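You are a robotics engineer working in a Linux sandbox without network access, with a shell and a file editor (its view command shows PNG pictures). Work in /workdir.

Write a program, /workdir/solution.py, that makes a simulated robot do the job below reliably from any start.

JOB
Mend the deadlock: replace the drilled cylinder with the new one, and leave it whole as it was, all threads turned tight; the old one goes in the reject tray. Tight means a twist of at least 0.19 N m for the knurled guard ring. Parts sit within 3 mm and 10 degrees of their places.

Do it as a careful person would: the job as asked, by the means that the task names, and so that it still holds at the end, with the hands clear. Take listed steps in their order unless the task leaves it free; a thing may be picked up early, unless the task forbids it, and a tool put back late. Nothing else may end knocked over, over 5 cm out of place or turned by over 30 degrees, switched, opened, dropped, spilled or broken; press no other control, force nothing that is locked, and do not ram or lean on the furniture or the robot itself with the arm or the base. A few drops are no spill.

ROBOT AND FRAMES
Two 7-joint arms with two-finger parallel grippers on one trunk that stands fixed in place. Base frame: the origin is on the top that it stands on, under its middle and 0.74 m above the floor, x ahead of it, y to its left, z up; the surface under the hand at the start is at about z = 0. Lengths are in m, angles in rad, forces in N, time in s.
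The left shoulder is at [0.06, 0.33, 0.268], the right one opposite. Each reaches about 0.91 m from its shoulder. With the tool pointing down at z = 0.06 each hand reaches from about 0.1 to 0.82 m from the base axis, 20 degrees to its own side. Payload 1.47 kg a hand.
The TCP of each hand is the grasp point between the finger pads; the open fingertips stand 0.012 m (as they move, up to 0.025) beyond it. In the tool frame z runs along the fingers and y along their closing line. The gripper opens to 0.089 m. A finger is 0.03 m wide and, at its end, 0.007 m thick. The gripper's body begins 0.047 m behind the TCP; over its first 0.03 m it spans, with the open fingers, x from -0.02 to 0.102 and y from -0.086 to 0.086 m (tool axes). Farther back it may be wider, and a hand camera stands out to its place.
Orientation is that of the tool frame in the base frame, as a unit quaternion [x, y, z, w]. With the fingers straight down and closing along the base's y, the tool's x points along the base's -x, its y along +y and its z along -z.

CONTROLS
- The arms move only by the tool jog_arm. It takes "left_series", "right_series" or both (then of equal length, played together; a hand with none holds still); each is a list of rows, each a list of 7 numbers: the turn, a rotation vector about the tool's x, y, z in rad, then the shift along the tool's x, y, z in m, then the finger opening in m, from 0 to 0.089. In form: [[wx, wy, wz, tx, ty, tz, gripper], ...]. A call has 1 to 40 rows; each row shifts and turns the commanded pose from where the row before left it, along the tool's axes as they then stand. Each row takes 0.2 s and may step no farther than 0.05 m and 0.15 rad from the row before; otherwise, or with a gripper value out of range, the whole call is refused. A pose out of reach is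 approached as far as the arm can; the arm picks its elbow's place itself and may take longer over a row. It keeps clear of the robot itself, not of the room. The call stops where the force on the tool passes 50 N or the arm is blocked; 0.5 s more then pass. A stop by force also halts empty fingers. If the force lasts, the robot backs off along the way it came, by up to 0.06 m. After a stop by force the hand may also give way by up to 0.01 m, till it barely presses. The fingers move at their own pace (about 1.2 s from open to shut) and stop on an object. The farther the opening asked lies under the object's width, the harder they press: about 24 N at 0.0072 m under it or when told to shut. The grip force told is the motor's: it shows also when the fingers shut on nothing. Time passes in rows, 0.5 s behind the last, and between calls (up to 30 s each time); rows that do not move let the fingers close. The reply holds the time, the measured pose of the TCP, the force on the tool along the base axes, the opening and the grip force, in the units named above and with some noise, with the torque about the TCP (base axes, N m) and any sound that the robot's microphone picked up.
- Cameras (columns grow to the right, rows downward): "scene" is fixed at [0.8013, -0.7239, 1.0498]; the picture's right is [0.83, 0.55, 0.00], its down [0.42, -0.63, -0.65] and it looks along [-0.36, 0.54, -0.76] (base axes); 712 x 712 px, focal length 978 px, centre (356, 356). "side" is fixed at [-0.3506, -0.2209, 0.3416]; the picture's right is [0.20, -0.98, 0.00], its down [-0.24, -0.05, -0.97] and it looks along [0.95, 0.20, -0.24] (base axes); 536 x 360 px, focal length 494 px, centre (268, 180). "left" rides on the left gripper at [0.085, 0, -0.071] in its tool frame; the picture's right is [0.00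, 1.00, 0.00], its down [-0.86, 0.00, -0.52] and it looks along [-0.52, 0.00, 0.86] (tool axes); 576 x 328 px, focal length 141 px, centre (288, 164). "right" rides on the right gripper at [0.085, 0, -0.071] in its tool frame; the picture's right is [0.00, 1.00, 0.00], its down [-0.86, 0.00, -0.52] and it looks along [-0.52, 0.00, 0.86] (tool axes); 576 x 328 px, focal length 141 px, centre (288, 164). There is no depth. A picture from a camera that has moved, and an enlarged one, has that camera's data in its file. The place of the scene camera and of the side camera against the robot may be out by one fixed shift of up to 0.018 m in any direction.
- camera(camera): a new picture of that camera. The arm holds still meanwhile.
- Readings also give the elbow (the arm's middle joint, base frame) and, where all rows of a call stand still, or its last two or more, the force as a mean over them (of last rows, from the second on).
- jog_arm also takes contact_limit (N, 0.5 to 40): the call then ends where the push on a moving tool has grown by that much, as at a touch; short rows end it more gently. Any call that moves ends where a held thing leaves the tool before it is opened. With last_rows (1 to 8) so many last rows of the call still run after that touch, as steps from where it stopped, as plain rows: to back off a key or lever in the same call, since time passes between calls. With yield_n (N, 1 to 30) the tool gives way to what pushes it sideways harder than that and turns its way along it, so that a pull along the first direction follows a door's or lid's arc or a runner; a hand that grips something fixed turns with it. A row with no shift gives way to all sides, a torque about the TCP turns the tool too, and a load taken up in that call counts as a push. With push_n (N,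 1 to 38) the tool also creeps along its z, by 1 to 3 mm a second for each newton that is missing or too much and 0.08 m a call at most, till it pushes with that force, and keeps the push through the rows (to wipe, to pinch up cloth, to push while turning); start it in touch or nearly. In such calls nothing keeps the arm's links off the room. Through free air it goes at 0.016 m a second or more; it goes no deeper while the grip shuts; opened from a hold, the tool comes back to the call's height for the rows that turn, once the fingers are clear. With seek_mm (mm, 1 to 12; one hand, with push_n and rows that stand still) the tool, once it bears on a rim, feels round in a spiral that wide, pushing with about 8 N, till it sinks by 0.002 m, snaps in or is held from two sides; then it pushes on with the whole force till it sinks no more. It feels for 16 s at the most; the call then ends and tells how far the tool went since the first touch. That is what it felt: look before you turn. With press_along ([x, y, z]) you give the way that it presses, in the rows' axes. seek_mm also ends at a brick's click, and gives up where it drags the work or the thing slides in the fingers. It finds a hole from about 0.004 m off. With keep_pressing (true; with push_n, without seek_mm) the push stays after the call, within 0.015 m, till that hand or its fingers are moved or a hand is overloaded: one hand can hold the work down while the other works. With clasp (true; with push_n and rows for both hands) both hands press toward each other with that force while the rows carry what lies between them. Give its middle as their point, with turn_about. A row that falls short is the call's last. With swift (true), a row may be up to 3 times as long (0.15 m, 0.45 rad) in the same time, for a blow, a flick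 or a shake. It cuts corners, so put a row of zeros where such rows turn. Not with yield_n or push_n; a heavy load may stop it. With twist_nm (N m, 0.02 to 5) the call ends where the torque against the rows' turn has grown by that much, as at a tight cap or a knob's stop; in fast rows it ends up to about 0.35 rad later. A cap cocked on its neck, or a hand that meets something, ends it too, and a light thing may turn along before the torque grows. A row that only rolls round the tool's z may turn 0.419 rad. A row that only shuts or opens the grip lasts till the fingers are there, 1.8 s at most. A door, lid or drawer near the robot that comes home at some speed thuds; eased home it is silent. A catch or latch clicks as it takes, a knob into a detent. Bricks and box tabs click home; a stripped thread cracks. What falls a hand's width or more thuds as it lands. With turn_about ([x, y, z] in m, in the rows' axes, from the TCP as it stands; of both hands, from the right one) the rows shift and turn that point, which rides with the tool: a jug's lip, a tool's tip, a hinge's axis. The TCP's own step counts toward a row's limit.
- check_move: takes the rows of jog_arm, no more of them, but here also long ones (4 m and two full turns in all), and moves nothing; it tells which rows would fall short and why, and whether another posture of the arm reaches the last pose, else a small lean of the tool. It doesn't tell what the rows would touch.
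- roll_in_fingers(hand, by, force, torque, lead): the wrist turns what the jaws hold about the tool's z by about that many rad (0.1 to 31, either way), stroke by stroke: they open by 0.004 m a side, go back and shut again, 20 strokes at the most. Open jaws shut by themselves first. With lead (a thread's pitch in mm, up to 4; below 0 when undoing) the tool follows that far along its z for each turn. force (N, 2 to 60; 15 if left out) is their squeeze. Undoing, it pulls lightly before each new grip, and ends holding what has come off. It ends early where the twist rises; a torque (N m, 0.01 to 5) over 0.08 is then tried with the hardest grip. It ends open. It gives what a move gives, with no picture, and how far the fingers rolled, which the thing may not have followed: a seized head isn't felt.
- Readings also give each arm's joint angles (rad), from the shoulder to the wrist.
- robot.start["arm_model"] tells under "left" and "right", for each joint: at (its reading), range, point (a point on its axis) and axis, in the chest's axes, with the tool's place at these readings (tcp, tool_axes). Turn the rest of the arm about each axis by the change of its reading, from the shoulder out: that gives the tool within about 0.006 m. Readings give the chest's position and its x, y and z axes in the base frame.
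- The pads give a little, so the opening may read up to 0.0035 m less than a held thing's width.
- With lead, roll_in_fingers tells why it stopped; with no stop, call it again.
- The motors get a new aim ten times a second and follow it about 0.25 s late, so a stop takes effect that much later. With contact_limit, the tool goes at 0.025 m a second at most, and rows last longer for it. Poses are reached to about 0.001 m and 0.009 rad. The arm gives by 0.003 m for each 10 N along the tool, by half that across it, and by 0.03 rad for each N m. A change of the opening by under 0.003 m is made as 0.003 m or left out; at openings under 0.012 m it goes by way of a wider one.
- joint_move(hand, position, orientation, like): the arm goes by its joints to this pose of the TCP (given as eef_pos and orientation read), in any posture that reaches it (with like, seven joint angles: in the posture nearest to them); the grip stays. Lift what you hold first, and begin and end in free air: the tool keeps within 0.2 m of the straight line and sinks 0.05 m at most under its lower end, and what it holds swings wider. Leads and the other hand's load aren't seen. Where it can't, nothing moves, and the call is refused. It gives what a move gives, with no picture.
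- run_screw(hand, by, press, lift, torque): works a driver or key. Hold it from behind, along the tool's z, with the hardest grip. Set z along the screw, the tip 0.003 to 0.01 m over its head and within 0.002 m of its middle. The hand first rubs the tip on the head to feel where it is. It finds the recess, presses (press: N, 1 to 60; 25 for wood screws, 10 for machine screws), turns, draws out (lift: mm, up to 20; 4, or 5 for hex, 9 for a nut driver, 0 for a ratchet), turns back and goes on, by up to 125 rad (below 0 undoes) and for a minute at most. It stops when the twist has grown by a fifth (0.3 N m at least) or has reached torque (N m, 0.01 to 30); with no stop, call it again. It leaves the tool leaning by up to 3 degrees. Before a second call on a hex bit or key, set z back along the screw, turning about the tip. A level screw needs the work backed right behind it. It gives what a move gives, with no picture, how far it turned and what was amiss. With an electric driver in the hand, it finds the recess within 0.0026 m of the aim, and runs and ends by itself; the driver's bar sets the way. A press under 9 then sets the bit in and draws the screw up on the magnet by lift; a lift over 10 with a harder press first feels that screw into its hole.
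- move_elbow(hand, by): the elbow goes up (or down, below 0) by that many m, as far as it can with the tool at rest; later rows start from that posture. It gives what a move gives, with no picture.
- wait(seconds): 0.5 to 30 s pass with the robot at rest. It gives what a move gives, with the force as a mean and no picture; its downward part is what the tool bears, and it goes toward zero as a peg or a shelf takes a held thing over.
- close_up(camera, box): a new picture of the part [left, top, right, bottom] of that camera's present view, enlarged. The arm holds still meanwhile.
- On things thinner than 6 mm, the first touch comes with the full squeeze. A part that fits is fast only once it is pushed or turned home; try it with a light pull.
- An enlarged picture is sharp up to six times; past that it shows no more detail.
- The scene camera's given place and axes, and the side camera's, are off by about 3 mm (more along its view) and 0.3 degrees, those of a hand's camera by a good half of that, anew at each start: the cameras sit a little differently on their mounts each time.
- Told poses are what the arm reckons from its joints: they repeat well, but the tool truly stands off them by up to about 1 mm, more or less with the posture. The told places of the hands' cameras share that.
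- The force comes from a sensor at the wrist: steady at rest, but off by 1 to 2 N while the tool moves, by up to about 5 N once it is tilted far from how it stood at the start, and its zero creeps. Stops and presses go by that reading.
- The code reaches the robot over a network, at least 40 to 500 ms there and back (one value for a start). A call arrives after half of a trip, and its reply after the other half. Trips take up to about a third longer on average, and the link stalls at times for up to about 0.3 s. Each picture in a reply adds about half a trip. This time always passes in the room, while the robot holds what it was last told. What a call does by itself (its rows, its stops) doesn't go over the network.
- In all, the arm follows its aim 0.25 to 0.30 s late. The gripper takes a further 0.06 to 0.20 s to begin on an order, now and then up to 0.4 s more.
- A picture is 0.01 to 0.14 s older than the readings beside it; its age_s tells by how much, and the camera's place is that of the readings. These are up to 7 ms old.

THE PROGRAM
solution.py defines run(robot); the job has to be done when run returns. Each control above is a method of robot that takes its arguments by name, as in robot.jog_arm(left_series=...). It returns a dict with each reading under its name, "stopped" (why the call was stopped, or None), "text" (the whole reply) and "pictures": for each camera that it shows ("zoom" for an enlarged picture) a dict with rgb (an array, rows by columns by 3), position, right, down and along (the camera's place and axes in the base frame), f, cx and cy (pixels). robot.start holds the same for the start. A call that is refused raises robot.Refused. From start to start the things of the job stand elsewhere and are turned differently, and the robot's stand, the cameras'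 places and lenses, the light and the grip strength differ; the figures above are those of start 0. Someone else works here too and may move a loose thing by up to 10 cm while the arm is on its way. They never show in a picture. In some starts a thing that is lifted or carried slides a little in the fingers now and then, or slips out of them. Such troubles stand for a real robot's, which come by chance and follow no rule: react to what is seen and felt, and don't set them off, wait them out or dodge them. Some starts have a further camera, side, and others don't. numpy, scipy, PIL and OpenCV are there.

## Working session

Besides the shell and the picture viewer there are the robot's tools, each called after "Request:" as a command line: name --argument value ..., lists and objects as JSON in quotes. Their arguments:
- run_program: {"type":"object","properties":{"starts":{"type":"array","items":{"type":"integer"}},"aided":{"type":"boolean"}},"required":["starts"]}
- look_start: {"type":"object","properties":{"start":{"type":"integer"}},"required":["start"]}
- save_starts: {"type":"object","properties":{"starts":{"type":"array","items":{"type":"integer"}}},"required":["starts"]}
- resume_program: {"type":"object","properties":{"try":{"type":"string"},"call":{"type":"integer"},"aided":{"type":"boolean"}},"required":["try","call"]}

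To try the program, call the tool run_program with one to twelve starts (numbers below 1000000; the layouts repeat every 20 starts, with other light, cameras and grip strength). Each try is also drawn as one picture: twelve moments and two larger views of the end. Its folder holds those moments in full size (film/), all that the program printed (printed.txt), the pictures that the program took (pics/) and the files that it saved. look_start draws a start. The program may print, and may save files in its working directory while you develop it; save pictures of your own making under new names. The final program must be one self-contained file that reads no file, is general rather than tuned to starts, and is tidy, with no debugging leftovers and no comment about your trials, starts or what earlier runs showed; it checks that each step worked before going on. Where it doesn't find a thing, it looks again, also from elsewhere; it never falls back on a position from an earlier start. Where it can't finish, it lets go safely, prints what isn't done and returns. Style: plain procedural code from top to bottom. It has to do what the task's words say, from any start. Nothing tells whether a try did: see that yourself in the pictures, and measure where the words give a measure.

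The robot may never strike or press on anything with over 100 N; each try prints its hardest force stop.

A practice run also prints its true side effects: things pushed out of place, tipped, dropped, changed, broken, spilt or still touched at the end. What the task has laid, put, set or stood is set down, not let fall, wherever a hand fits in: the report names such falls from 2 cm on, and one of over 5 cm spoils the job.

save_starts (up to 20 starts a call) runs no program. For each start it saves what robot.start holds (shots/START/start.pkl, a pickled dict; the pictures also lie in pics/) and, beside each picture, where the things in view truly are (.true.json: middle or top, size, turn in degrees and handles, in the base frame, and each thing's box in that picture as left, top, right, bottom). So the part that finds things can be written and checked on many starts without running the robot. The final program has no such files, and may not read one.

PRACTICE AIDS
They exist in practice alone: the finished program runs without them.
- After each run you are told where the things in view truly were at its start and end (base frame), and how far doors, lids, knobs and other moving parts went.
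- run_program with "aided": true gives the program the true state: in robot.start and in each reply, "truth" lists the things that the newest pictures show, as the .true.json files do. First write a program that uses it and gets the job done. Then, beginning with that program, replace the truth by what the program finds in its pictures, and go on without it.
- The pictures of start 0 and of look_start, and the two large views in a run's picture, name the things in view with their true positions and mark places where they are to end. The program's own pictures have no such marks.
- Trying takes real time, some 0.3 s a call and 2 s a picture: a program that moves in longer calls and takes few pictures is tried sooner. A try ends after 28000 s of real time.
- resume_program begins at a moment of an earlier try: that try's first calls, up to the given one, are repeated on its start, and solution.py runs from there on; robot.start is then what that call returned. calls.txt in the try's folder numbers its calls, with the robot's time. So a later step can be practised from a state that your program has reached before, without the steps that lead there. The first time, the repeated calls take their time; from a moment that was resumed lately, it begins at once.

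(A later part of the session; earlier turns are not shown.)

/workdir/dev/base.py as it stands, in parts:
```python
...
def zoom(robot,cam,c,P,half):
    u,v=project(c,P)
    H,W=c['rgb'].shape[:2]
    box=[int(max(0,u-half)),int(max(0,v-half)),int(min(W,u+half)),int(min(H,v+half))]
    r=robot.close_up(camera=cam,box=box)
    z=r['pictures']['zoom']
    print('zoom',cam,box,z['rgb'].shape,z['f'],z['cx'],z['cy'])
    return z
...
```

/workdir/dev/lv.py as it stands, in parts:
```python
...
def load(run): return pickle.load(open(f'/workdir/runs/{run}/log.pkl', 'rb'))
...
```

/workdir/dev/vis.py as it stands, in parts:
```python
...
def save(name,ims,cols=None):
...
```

View /tmp/m65.png

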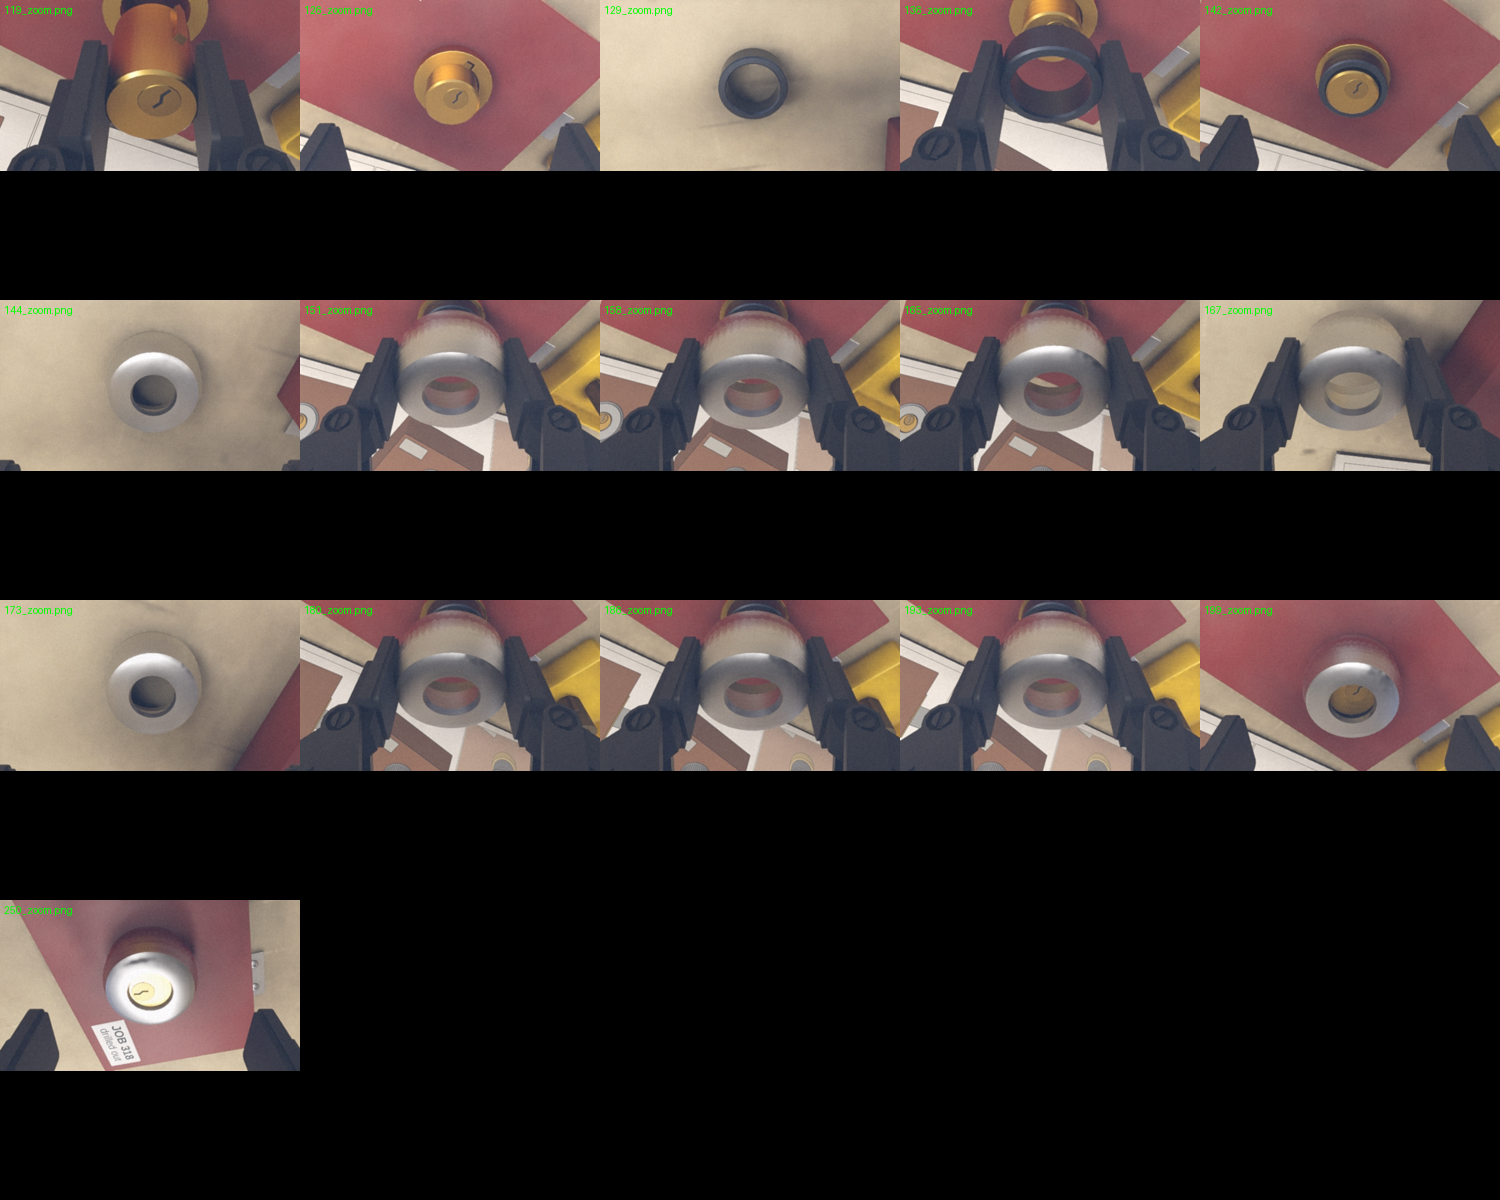

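```bash
cd /workdir && cat build.sh src/z_debug.py; cat dev/x_slip.py | head -80
```

```text
#!/bin/sh
cd /workdir
if [ "$1" = final ]; then cat src/a_see.py src/b_act.py > solution.py; else cat src/a_see.py src/b_act.py src/z_debug.py $2 > solution.py; fi
python -c "import solution" && wc -l solution.py


# ================= development tail
import pickle, time, sys, traceback
np.set_printoptions(precision=1, suppress=True, linewidth=200)
_LOG = []; _T = {}
_NAMES = {'guard ring': 'knurled guard ring', 'collar': 'hardened steel collar'}
def _mm(p): return np.round(np.asarray(p)[:3] * 1000, 1)
def _say(*a): print('%6.1f' % S.reply['time_s'], *a)
class _Robot:
    def __init__(s, r): s.r = r; s.start = r.start; s.Refused = r.Refused; s.note(r.start)
    def note(s, r):
        for t in r.get('truth') or []: _T[t['name']] = t
    def __getattr__(s, n):
        f = getattr(s.r, n)
        def g(**k):
            r = f(**k); s.note(r)
            if n == 'jog_arm':
                h = S.hand; o = {a: b for a, b in k.items() if not a.endswith('series')}
                extra = [l for l in r['text'].split('\n') if not l.startswith(('left', 'right', 'chest', 'time_s', 'stops so far', 'mean force'))]
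                if o or extra or len(k[h + '_series']) == 1 or _VERBOSE:
                    print('%6.1f' % r['time_s'], ' jog', h[0], len(k[h + '_series']), o or '', _mm(r[h + '_eef_pos']), 'F', r[h + '_ft_force'], 'Tz', r[h + '_wrist_torque'][2], 'w', r[h + '_grip_width'], r[h + '_gripper_force'], 'q', r[h + '_joint angles'], 'el', _mm(r[h + '_elbow']), ' | '.join(extra).split('; the commanded')[0][:260])
            elif n in ('move_elbow', 'joint_move'): print('%6.1f' % r['time_s'], ' ', n, k, r[S.hand + '_elbow'], r['stopped'])
            return r
        return g
_VERBOSE = False
_make_view = make_view
def make_view(picture):
    v = _make_view(picture); v.rgb = picture['rgb']; return v
_fit = fit
def fit(thing, poses, *rest):
    views = rest[0]
    t = time.time(); pose, score = _fit(thing, poses, *rest)
    who = sys._getframe(1).f_code.co_name
    tr = _T.get(_NAMES.get(thing.name, thing.name)) if thing.name != 'keyway' else _T.get('new cylinder')
    e = ''
    if tr and pose is not None and 'centre' in tr:
        c = np.array(tr['centre'], float)
        if 'cyl' in tr['name'] and tr['tilt'] < 5: c -= 0.0015 * unit(np.radians(tr['yaw'] - 90.0))
        e = 'ERR %s yaw %s tilt %s' % (_mm(pose[:3] - c), tr['yaw'], tr['tilt'])
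    if not (who == 'find_lock' and len(views) == 1):
        _say('  fit', who, thing.name, 's=%.2f' % score, None if pose is None else '%s dir %.1f tilt %.1f' % (_mm(pose), np.degrees(bearing(pose[3:])), np.degrees(np.arccos(np.clip(pose[5], -1, 1)))), e, 'n=%d %.1fs' % (len(poses), time.time() - t))
        _LOG.append(dict(who=who, name=thing.name, pose=None if pose is None else pose.copy(), score=score, truth=dict(_T), t=S.reply['time_s'], tool=tool(), hold=getattr(S, 'hold', None), state={k: getattr(S, k, None) for k in ('lock', 'tray', 'leaflet', 'bench_tint', 'hand')}, where=dict(S.where),
                         views=[{k: getattr(v, k) for k in ('position', 'right', 'down', 'along', 'f', 'cx', 'cy', 'rgb')} for v in views]))
    return pose, score
def _wrap(name, show=lambda r: r):
    f = globals()[name]
    def g(*a):
        if name in ('bring', 'pick', 'insert', 'set_down', 'screw_down', 'look_around'): _say(name.upper(), *[getattr(x, 'name', _mm(x) if isinstance(x, np.ndarray) else x) for x in a])
        r = f(*a)
        if show: _say('  ', name, show(r))
        return r
    globals()[name] = g
for _n in ('bring', 'pick', 'insert', 'set_down', 'screw_down', 'look_around'): _wrap(_n, None)
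for _n in ('plan_grip', 'plan_release'): _wrap(_n, lambda r: '%s wrist %.2f lean %.2f' % (_mm(r[0]), wrap(r[1] - heading(r[0])), r[2]) + (' cost %.0f' % r[3] if len(r) > 3 else ''))
_wrap('calibrate', lambda r: '%s %.2f cam %s tint %.2f' % (_mm(S.lock), np.degrees(bearing(S.lock[3:])), _mm(S.camera_error), S.bench_tint))
_wrap('check_hold', lambda r: 'news %.1f hold %s tilt %.1f' % (r * 1000, _mm(S.hold), np.degrees(held_tilt())))
_rc = right_colour
def right_colour(part, pose, views):
    r = _rc(part, pose, views)
    if part in (OLD, NEW): _say('   colour', part.name, '%.2f' % brassiness(part, pose, views), r)
    return r
_run = run
def run(robot):
    out = sys.stdout; sys.stdout = open('log.txt', 'w')
    try: _run(_Robot(robot))
    except Exception: traceback.print_exc(file=sys.stdout); print('CRASH', file=out)
    finally:
        sys.stdout.close(); sys.stdout = out; pickle.dump(_LOG, open('log.pkl', 'wb'))
        for l in [l for l in open('log.txt') if 'FAILED' in l or 'not done' in l or 'mended' in l][-2:]: print(l[:150], end='')


# ================= scenario: the real job, with the fingers opened at random moments of a carry
_jog = jog; _rng = None; _n = [0]
def jog(rows, **options):
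    global _rng
    if _rng is None: _rng = np.random.default_rng(int(abs(S.robot.start['left_eef_pos'][0] * 1e4 + S.robot.start['right_eef_pos'][1] * 3e4)) + _SALT)
    if S.held and not options and len(rows) > 5 and _n[0] < _MOST and _rng.random() < _RATE[S.held.name] and sys._getframe(2).f_code.co_name == 'travel' and S.held in PARTS:
        part = S.held; k = int(_rng.integers(1, len(rows) - 1)); _n[0] += 1
        full = [[float(x) for x in r] + [S.gap if i < k else 2 * part.radius + 0.012] for i, r in enumerate(rows[:k + 3])][:40]
        S.reply = S.robot.jog_arm(**{S.hand + '_series': full})
        if not gripping(part):
            let_go_of(part); _say('DROP', part.name, _mm(local(S.lock, S.where[part.name])))
            raise Setback(f'the {part.name} was let slip')
        return None
    return _jog(rows, **options)
_bring = bring
def bring(part, goal):
    t0 = S.reply['time_s']; _bring(part, goal); _say('READY', part.name, goal, 'after %.0f s' % (S.reply['time_s'] - t0))
_SALT = 3; _MOST = 6; _RATE = {'guard ring': .35, 'collar': .35, 'drilled cylinder': .6, 'new cylinder': .5}
```

```bash
cd /workdir && cat > dev/collar.py <<'EOF'
"""The last close look at the lock with an empty hand before the ring is first carried over it again."""
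import sys,glob,json,numpy as np
from PIL import Image, ImageDraw
out=sys.argv[1]; runs=sys.argv[2:]
tiles=[]
for run in runs:
    fs=sorted(glob.glob(f'/workdir/runs/{run}/pics/*zoom.json'))
    rows=[]
    for f in fs:
        d=json.load(open(f)); r,dn,al=map(np.array,(d['right'],d['down'],d['along']))
        x=-0.857*dn-0.515*al; z=-0.515*dn+0.857*al
        rows.append((f,np.array(d['position'])-0.085*x+0.071*z,d['f']))
    lock=rows[-1][1]
    near=[np.linalg.norm((p-lock)[:2])<0.012 for _,p,_ in rows]
    # the frames at the lock that are followed by a frame elsewhere
    ends=[i for i in range(len(rows)-1) if near[i] and not near[i+1]]
    tiles.append((run,[rows[i][0] for i in ends[-2:]]+[rows[-1][0]]))
W,H=250,150
im=Image.new('RGB',(W*6,H*((len(tiles)+1)//2)))
for k,(run,fs) in enumerate(tiles):
    for j,f in enumerate(fs):
        p=Image.open(f.replace('.json','.png')).convert('RGB'); p.thumbnail((W,H))
        ImageDraw.Draw(p).text((4,4),run+' '+f.split('/')[-1][:3],fill=(0,255,0))
        im.paste(p,(W*(3*(k%2)+j),H*(k//2)))
im.save(out)
EOF
python3 dev/collar.py /tmp/c28.png $(ls runs | grep '^028_'); python3 dev/collar.py /tmp/c27.png $(ls runs | grep '^027_')
```

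```text
(no output)
```

View /tmp/c28.png

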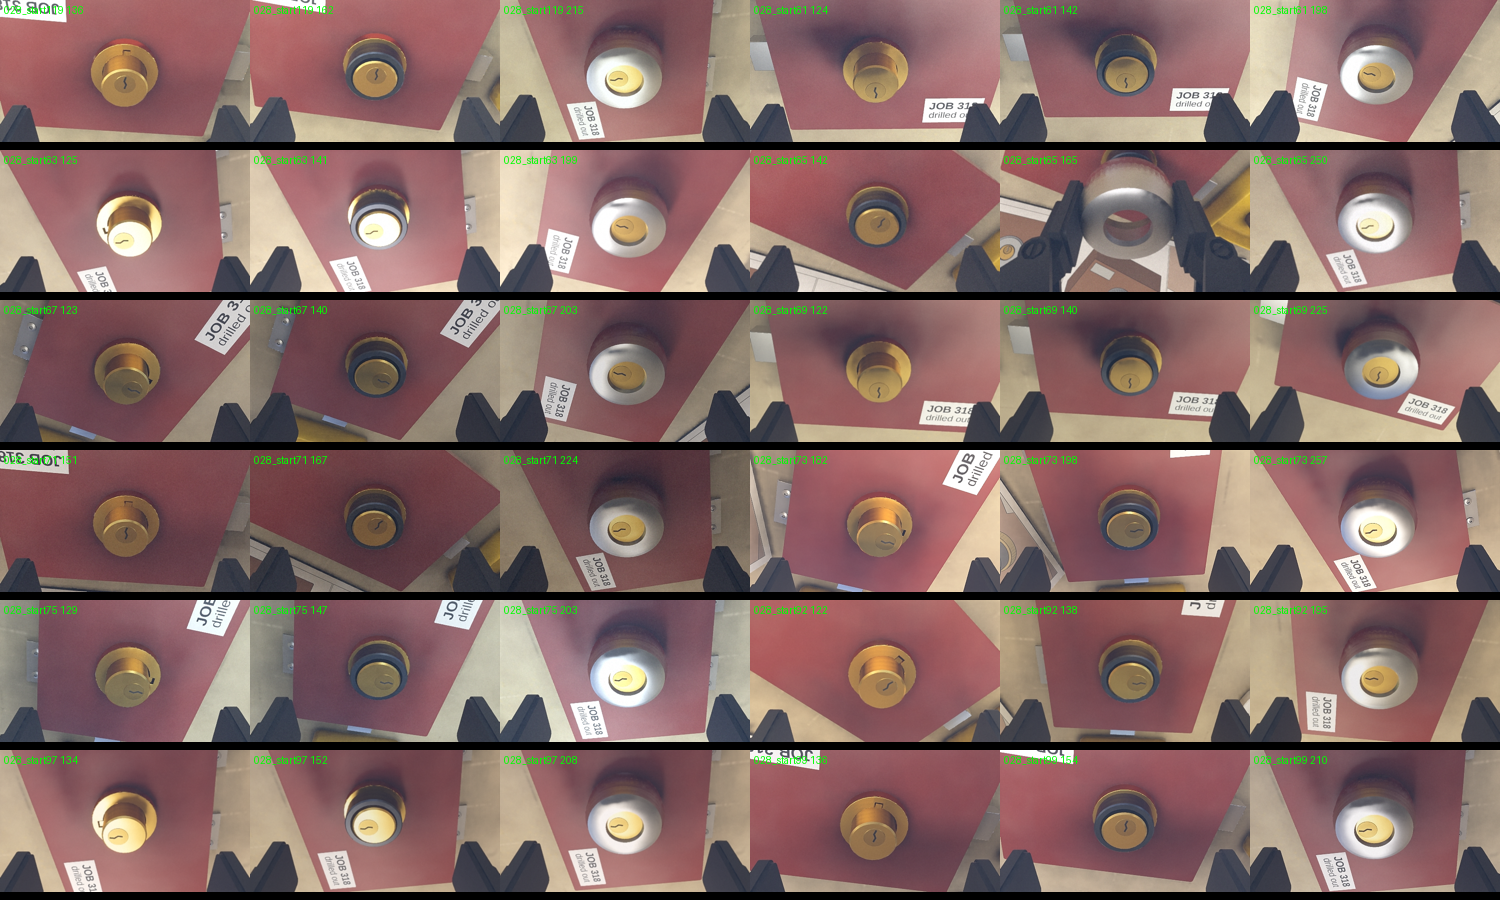

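View /tmp/c27.png

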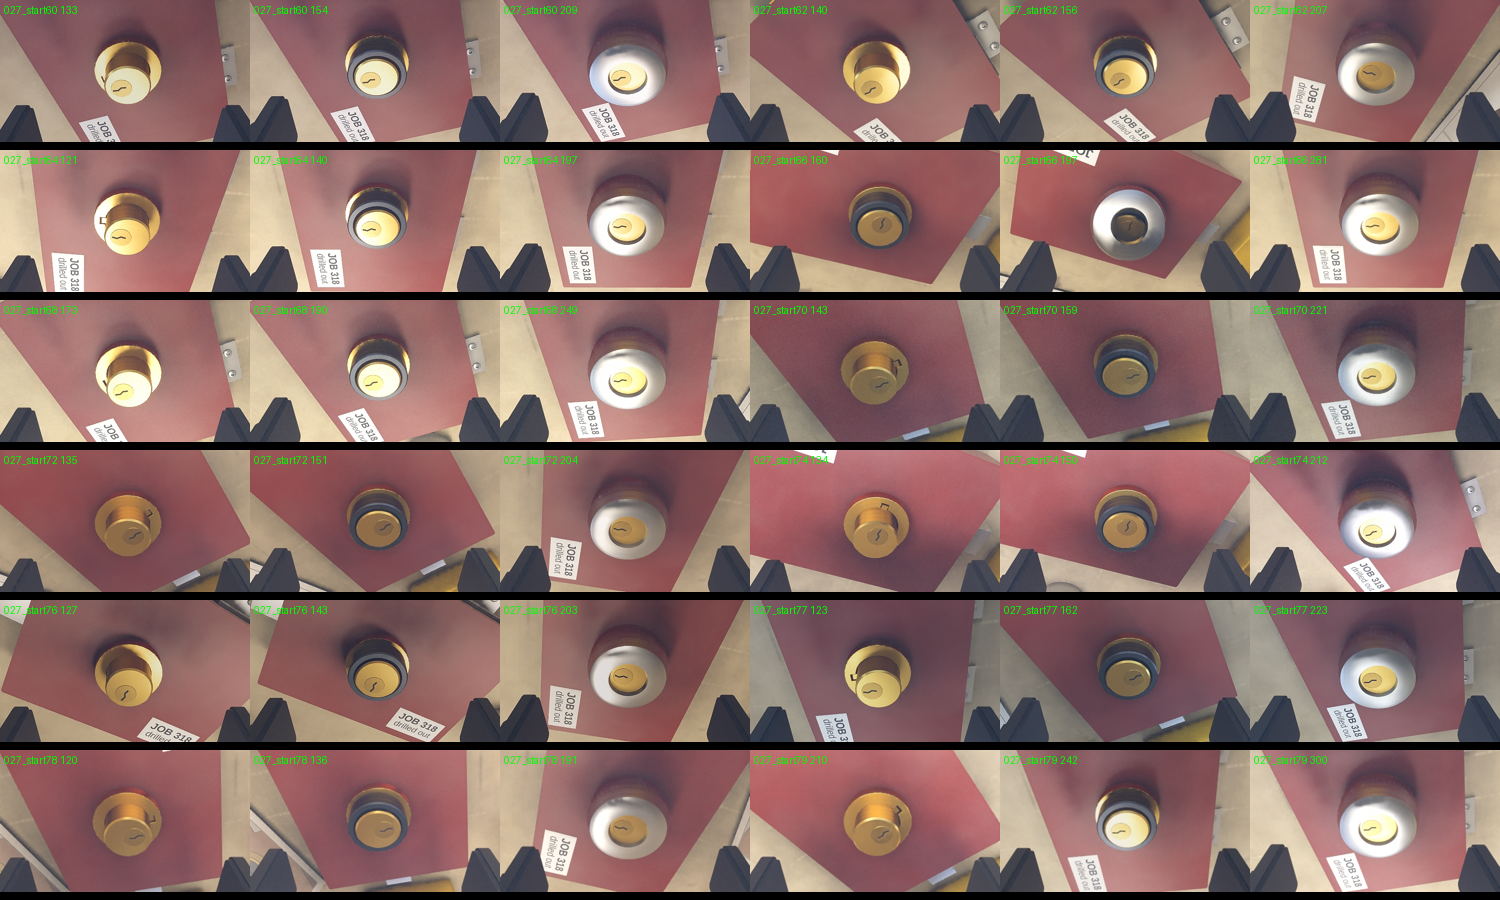

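```bash
cd /workdir && cp /tmp/final_c.py dev/final_c.py && ./build.sh dev && grep -l "guard ring did not go on" runs/*/log.txt runs/*/printed.txt | tr '\n' ' '; echo; for f in runs/026_start*/log.txt; do grep -A14 "INSERT guard ring" $f | grep -E "contact_limit|seek|check_hold news" | tail -3 | cut -c1-150; echo; done | head -60
```

```text
1269 solution.py
runs/015_start30/log.txt runs/016_start28/log.txt runs/026_start32/log.txt runs/026_start33/log.txt runs/017_start42/printed.txt runs/019_start55/printed.txt runs/027_start66/printed.txt runs/028_start65/printed.txt runs/028_start69/printed.txt 
 269.1  jog r 8 {'contact_limit': 5} [451.5 -49.9  77.8] F [-0.2, 0.3, -2.0] Tz -0.01 w 0.0547 24.4 q [0.499, 0.265, 0.122, 2.178, -0.042, 0.707, -2.1
 279.2  jog r 10 {'push_n': 10, 'seek_mm': 3} [450.7 -50.1  73. ] F [-0.1, 1.5, -1.9] Tz -0.02 w 0.0547 24.0 q [0.494, 0.267, 0.131, 2.196, -0.061, 0.
 288.2  jog r 9 {'contact_limit': 8} [450.5 -50.4  72.6] F [-0.3, 0.3, 0.2] Tz -0.02 w 0.0721 0.0 q [0.457, 0.272, 0.164, 2.19, -0.063, 0.686, -2.356]

 303.1  jog r 8 {'contact_limit': 5} [ 283.4 -211.9   77.7] F [0.4, 0.0, -2.4] Tz 0.02 w 0.0549 26.2 q [0.447, -0.489, 0.049, 2.985, 0.04, 0.648, 0.96
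 320.5  jog r 10 {'push_n': 10, 'seek_mm': 3} [ 283.5 -212.1   70.1] F [7.1, -15.4, 6.1] Tz 0.05 w 0.0549 26.1 q [0.429, -0.459, 0.08, 2.993, 0.038, 0
 329.9  jog r 9 {'contact_limit': 8} [ 283.6 -212.2   72.8] F [0.6, -0.1, -0.2] Tz 0.02 w 0.072 0.0 q [1.082, -0.579, -0.744, 2.962, -0.59, 0.717, -1.

 682.3  jog r 8 {'contact_limit': 5} [ 282.6 -282.    82.3] F [0.1, -0.1, -2.0] Tz -0.01 w 0.0563 27.9 q [0.106, -0.642, 0.148, 3.054, 0.126, 0.731, -
 687.9  jog r 10 {'push_n': 10, 'seek_mm': 3} [ 282.2 -282.5   74.3] F [1.6, 0.9, -3.8] Tz -0.02 w 0.0563 27.6 q [0.113, -0.616, 0.145, 3.072, 0.119, 
 697.5  jog r 9 {'contact_limit': 8} [ 281.5 -283.2   73.2] F [0.1, -0.1, 0.1] Tz -0.01 w 0.072 0.0 q [0.162, -0.614, 0.065, 3.077, 0.059, 0.674, -2.4

 367.4    check_hold news 0.7 hold [ 0.8  0.7 11. ] tilt -0.1
 371.4  jog r 8 {'contact_limit': 5} [ 353.4 -284.    74.3] F [0.7, 1.0, -2.0] Tz -0.03 w 0.0552 28.1 q [0.262, -0.29, -0.119, 2.843, -0.058, 0.585, -
 379.3  jog r 9 {'contact_limit': 8} [ 354.1 -283.4   73.2] F [0.1, 0.5, 0.5] Tz 0.0 w 0.0721 0.1 q [0.449, -0.293, -0.321, 2.84, -0.171, 0.588, -2.27

 819.2    check_hold news 0.5 hold [ 0.2 -0.  10.6] tilt -0.2
 823.9  jog r 8 {'contact_limit': 5} [ 353.5 -283.1   74.2] F [4.1, -0.5, -5.4] Tz 0.0 w 0.0549 27.9 q [0.372, -0.295, -0.236, 2.843, -0.131, 0.586, -
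 833.1  jog r 9 {'contact_limit': 8} [ 353.4 -282.4   72.5] F [0.4, -0.3, -0.3] Tz -0.01 w 0.072 0.2 q [0.471, -0.293, -0.344, 2.838, -0.173, 0.59, -2

 232.4  jog l 8 {'contact_limit': 5} [251.4 150.   80.2] F [0.2, -0.1, -2.2] Tz 0.0 w 0.0547 27.9 q [0.518, -0.463, 0.283, 2.944, 0.208, 0.658, 0.548]
 238.5  jog l 10 {'push_n': 10, 'seek_mm': 3} [250.6 149.5  72.5] F [1.5, -0.8, -2.0] Tz -0.02 w 0.0547 28.0 q [0.515, -0.426, 0.291, 2.946, 0.204, 0.
 247.1  jog l 9 {'contact_limit': 8} [251.  150.1  72.7] F [-0.1, 0.9, 0.1] Tz 0.0 w 0.072 0.1 q [0.175, -0.511, 0.702, 2.934, 0.524, 0.682, 2.026] el

 574.6  jog l 8 {'contact_limit': 5} [250.5 250.7  82.9] F [0.7, 0.2, -1.9] Tz -0.02 w 0.0548 27.9 q [0.377, -0.785, 0.024, 3.124, 0.024, 0.801, 1.784
 578.7  jog l 10 {'push_n': 10, 'seek_mm': 3} [250.  251.1  72.3] F [0.8, -1.0, -3.1] Tz -0.03 w 0.0548 27.3 q [0.375, -0.75, 0.021, 3.149, 0.031, 0.7
 586.6  jog l 9 {'contact_limit': 8} [250. 250.  73.] F [0.3, -0.1, 0.4] Tz -0.01 w 0.0724 0.2 q [0.274, -0.738, 0.188, 3.131, 0.188, 0.752, 2.272] el

 562.8  jog l 8 {'contact_limit': 5} [250.7 150.   82.1] F [-0.8, -0.1, -1.8] Tz 0.01 w 0.0563 27.7 q [0.787, -0.466, -0.04, 2.955, -0.021, 0.649, -1.
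 566.7  jog l 10 {'push_n': 10, 'seek_mm': 3} [250.7 150.5  74. ] F [-0.2, -1.4, -1.9] Tz 0.01 w 0.0563 27.6 q [0.791, -0.431, -0.052, 2.958, -0.012, 
 577.4  jog l 9 {'contact_limit': 8} [250.  149.5  73.7] F [-1.3, -0.5, -0.2] Tz 0.0 w 0.072 0.1 q [0.086, -0.559, 0.812, 2.925, 0.614, 0.724, 1.962] 

 459.2  jog l 8 {'contact_limit': 5} [250.4 151.4  84.7] F [-0.4, 1.0, -1.1] Tz 0.01 w 0.0564 28.4 q [0.536, -0.489, 0.258, 2.948, 0.201, 0.679, -0.45
 464.0  jog l 10 {'push_n': 10, 'seek_mm': 3} [250.4 149.5  74.3] F [-0.9, 1.3, -1.4] Tz 0.01 w 0.0564 28.1 q [0.531, -0.436, 0.278, 2.948, 0.19, 0.63
 472.3  jog l 9 {'contact_limit': 8} [249.7 150.5  73.1] F [-0.8, 1.1, 1.3] Tz 0.02 w 0.072 0.0 q [0.028, -0.6, 0.88, 2.927, 0.693, 0.75, 1.908] el [-

 408.0  jog l 8 {'contact_limit': 5} [250.4 150.5  83. ] F [0.1, -0.1, -2.4] Tz -0.03 w 0.0556 25.4 q [0.627, -0.471, 0.152, 2.95, 0.119, 0.663, -2.40
 419.9  jog l 10 {'push_n': 10, 'seek_mm': 3} [251.7 150.2  71.1] F [0.6, -0.6, -3.5] Tz -0.04 w 0.0549 25.5 q [0.635, -0.417, 0.138, 2.958, 0.115, 0.
 430.1  jog l 9 {'contact_limit': 8} [250.2 150.   72.8] F [0.4, 0.0, 0.2] Tz -0.01 w 0.072 0.1 q [-0.246, -0.855, 1.173, 2.878, 0.991, 0.981, 1.684] 

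 527.1    check_hold news 0.5 hold [ 0.5  0.5 11.4] tilt -0.2
 531.3  jog l 8 {'contact_limit': 5} [250. 250.  75.] F [1.6, -1.5, -3.2] Tz -0.01 w 0.0564 28.2 q [0.559, -0.756, -0.246, 3.131, -0.244, 0.768, -0.54
 539.9  jog l 9 {'contact_limit': 8} [250.4 249.7  72.1] F [0.1, 0.1, 0.7] Tz 0.01 w 0.0721 0.0 q [0.054, -0.789, 0.525, 3.119, 0.511, 0.806, 2.063] e

 363.4  jog l 8 {'contact_limit': 5} [249.7 149.2  84.1] F [-0.1, -0.3, -2.3] Tz -0.01 w 0.0565 22.7 q [0.834, -0.473, -0.086, 2.948, -0.066, 0.665, 1
 370.6  jog l 10 {'push_n': 10, 'seek_mm': 3} [249.7 149.1  73.4] F [0.1, -0.3, -1.0] Tz -0.01 w 0.0565 22.7 q [0.82, -0.424, -0.066, 2.955, -0.063, 0
 378.5  jog l 9 {'contact_limit': 8} [250.3 148.9  73. ] F [0.2, -0.2, 0.0] Tz 0.01 w 0.072 0.1 q [0.644, -0.426, 0.141, 2.955, 0.103, 0.611, 2.325] e
```

Request:
run_program --starts '[65,69,66,25,45,85]' --aided true

```text
start 65: the program ran to its end; ended at 334 s after 174 calls; force stops 0; side effects: none; picture: runs/029_start65/film.png
truly, at the start (base frame, m): new cylinder middle [0.37, -0.402, 0.02], turned 172.0 degrees; knurled guard ring middle [0.283, -0.283, 0.059], turned -45.0 degrees; drilled cylinder middle [0.282, -0.284, 0.05], turned -45.0 degrees; door scrap top [0.138, -0.145, 0.004], turned -45.0 degrees; leaflet middle [0.378, -0.073, 0.133], turned -36.0 degrees
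truly, at the end (base frame, m): new cylinder middle [0.282, -0.284, 0.05], turned -47.0 degrees; knurled guard ring middle [0.283, -0.283, 0.059], turned -62.0 degrees; drilled cylinder middle [0.145, -0.14, 0.024], turned 5.0 degrees; door scrap top [0.138, -0.145, 0.004], turned -45.0 degrees; leaflet middle [0.378, -0.073, 0.133], turned -36.0 degrees; reject tray middle [0.138, -0.145, 0.015], turned -45.0 degrees
the deadlock is mended

start 69: the program ran to its end; ended at 350 s after 198 calls; force stops 0; side effects: none; picture: runs/029_start69/film.png
truly, at the start (base frame, m): new cylinder middle [0.566, -0.344, 0.02], turned 28.0 degrees; knurled guard ring middle [0.354, -0.283, 0.059], turned -45.0 degrees; drilled cylinder middle [0.353, -0.284, 0.05], turned -45.0 degrees; door scrap top [0.209, -0.145, 0.004], turned -45.0 degrees; leaflet middle [0.641, -0.139, 0.133], turned -50.0 degrees; reject tray middle [0.209, -0.145, 0.015], turned -45.0 degrees
truly, at the end (base frame, m): new cylinder middle [0.352, -0.284, 0.05], turned -44.0 degrees; knurled guard ring middle [0.354, -0.283, 0.059], turned -52.0 degrees; drilled cylinder middle [0.218, -0.15, 0.024], turned -9.0 degrees; door scrap top [0.209, -0.145, 0.004], turned -45.0 degrees; leaflet middle [0.641, -0.139, 0.133], turned -50.0 degrees; reject tray middle [0.209, -0.145, 0.015], turned -45.0 degrees
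the deadlock is mended

start 66: the program ran to its end; ended at 467 s after 226 calls; force stops 0; side effects: none; picture: runs/029_start66/film.png
truly, at the start (base frame, m): new cylinder middle [0.51, -0.386, 0.02], turned -8.0 degrees; knurled guard ring middle [0.354, -0.283, 0.059], turned -45.0 degrees; drilled cylinder middle [0.353, -0.284, 0.05], turned -45.0 degrees; door scrap top [0.209, -0.145, 0.004], turned -45.0 degrees; leaflet middle [0.504, -0.025, 0.133], turned -46.0 degrees; reject tray middle [0.209, -0.145, 0.015], turned -45.0 degrees
truly, at the end (base frame, m): new cylinder middle [0.353, -0.284, 0.05], turned -45.0 degrees; knurled guard ring middle [0.354, -0.283, 0.059], turned -153.0 degrees; drilled cylinder middle [0.211, -0.149, 0.024], turned -3.0 degrees; door scrap top [0.209, -0.144, 0.004], turned -45.0 degrees; leaflet middle [0.504, -0.025, 0.133], turned -46.0 degrees; reject tray middle [0.209, -0.144, 0.015], turned -45.0 degrees
the deadlock is mended

start 25: the program ran to its end; ended at 399 s after 205 calls; force stops 0; side effects: none; picture: runs/029_start25/film.png
truly, at the start (base frame, m): new cylinder middle [0.37, -0.402, 0.02], turned 172.0 degrees; knurled guard ring middle [0.283, -0.283, 0.059], turned -45.0 degrees; drilled cylinder middle [0.282, -0.284, 0.05], turned -45.0 degrees; door scrap top [0.138, -0.145, 0.004], turned -45.0 degrees; leaflet middle [0.378, -0.073, 0.133], turned -36.0 degrees; reject tray middle [0.138, -0.145, 0.015], turned -45.0 degrees
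truly, at the end (base frame, m): new cylinder middle [0.282, -0.283, 0.05], turned -46.0 degrees; knurled guard ring middle [0.283, -0.283, 0.059], turned -137.0 degrees; drilled cylinder middle [0.143, -0.128, 0.024], turned 11.0 degrees; door scrap top [0.138, -0.145, 0.004], turned -45.0 degrees; leaflet middle [0.378, -0.073, 0.133], turned -36.0 degrees; reject tray middle [0.138, -0.145, 0.015], turned -45.0 degrees
the deadlock is mended

start 45: the program ran to its end; ended at 347 s after 201 calls; force stops 0; side effects: none; picture: runs/029_start45/film.png
truly, at the start (base frame, m): new cylinder middle [0.37, -0.402, 0.02], turned 172.0 degrees; knurled guard ring middle [0.283, -0.283, 0.059], turned -45.0 degrees; drilled cylinder middle [0.282, -0.284, 0.05], turned -45.0 degrees; door scrap top [0.138, -0.145, 0.004], turned -45.0 degrees; leaflet middle [0.378, -0.073, 0.133], turned -36.0 degrees
truly, at the end (base frame, m): new cylinder middle [0.281, -0.284, 0.05], turned -44.0 degrees; knurled guard ring middle [0.283, -0.283, 0.059], turned -58.0 degrees; drilled cylinder middle [0.141, -0.134, 0.024], turned 11.0 degrees; door scrap top [0.138, -0.144, 0.004], turned -45.0 degrees; leaflet middle [0.378, -0.073, 0.133], turned -36.0 degrees; reject tray middle [0.138, -0.144, 0.015], turned -45.0 degrees
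the deadlock is mended

start 85: the program ran to its end; ended at 344 s after 181 calls; force stops 0; side effects: none; picture: runs/029_start85/film.png
truly, at the start (base frame, m): new cylinder middle [0.37, -0.402, 0.02], turned 172.0 degrees; knurled guard ring middle [0.283, -0.283, 0.059], turned -45.0 degrees; drilled cylinder middle [0.282, -0.284, 0.05], turned -45.0 degrees; door scrap top [0.138, -0.145, 0.004], turned -45.0 degrees; leaflet middle [0.378, -0.073, 0.133], turned -36.0 degrees
truly, at the end (base frame, m): new cylinder middle [0.282, -0.284, 0.05], turned -45.0 degrees; knurled guard ring middle [0.283, -0.283, 0.059], turned -51.0 degrees; drilled cylinder middle [0.14, -0.135, 0.024], turned 11.0 degrees; door scrap top [0.138, -0.144, 0.004], turned -45.0 degrees; leaflet middle [0.378, -0.073, 0.133], turned -36.0 degrees; reject tray middle [0.138, -0.144, 0.015], turned -45.0 degrees
the deadlock is mended
```

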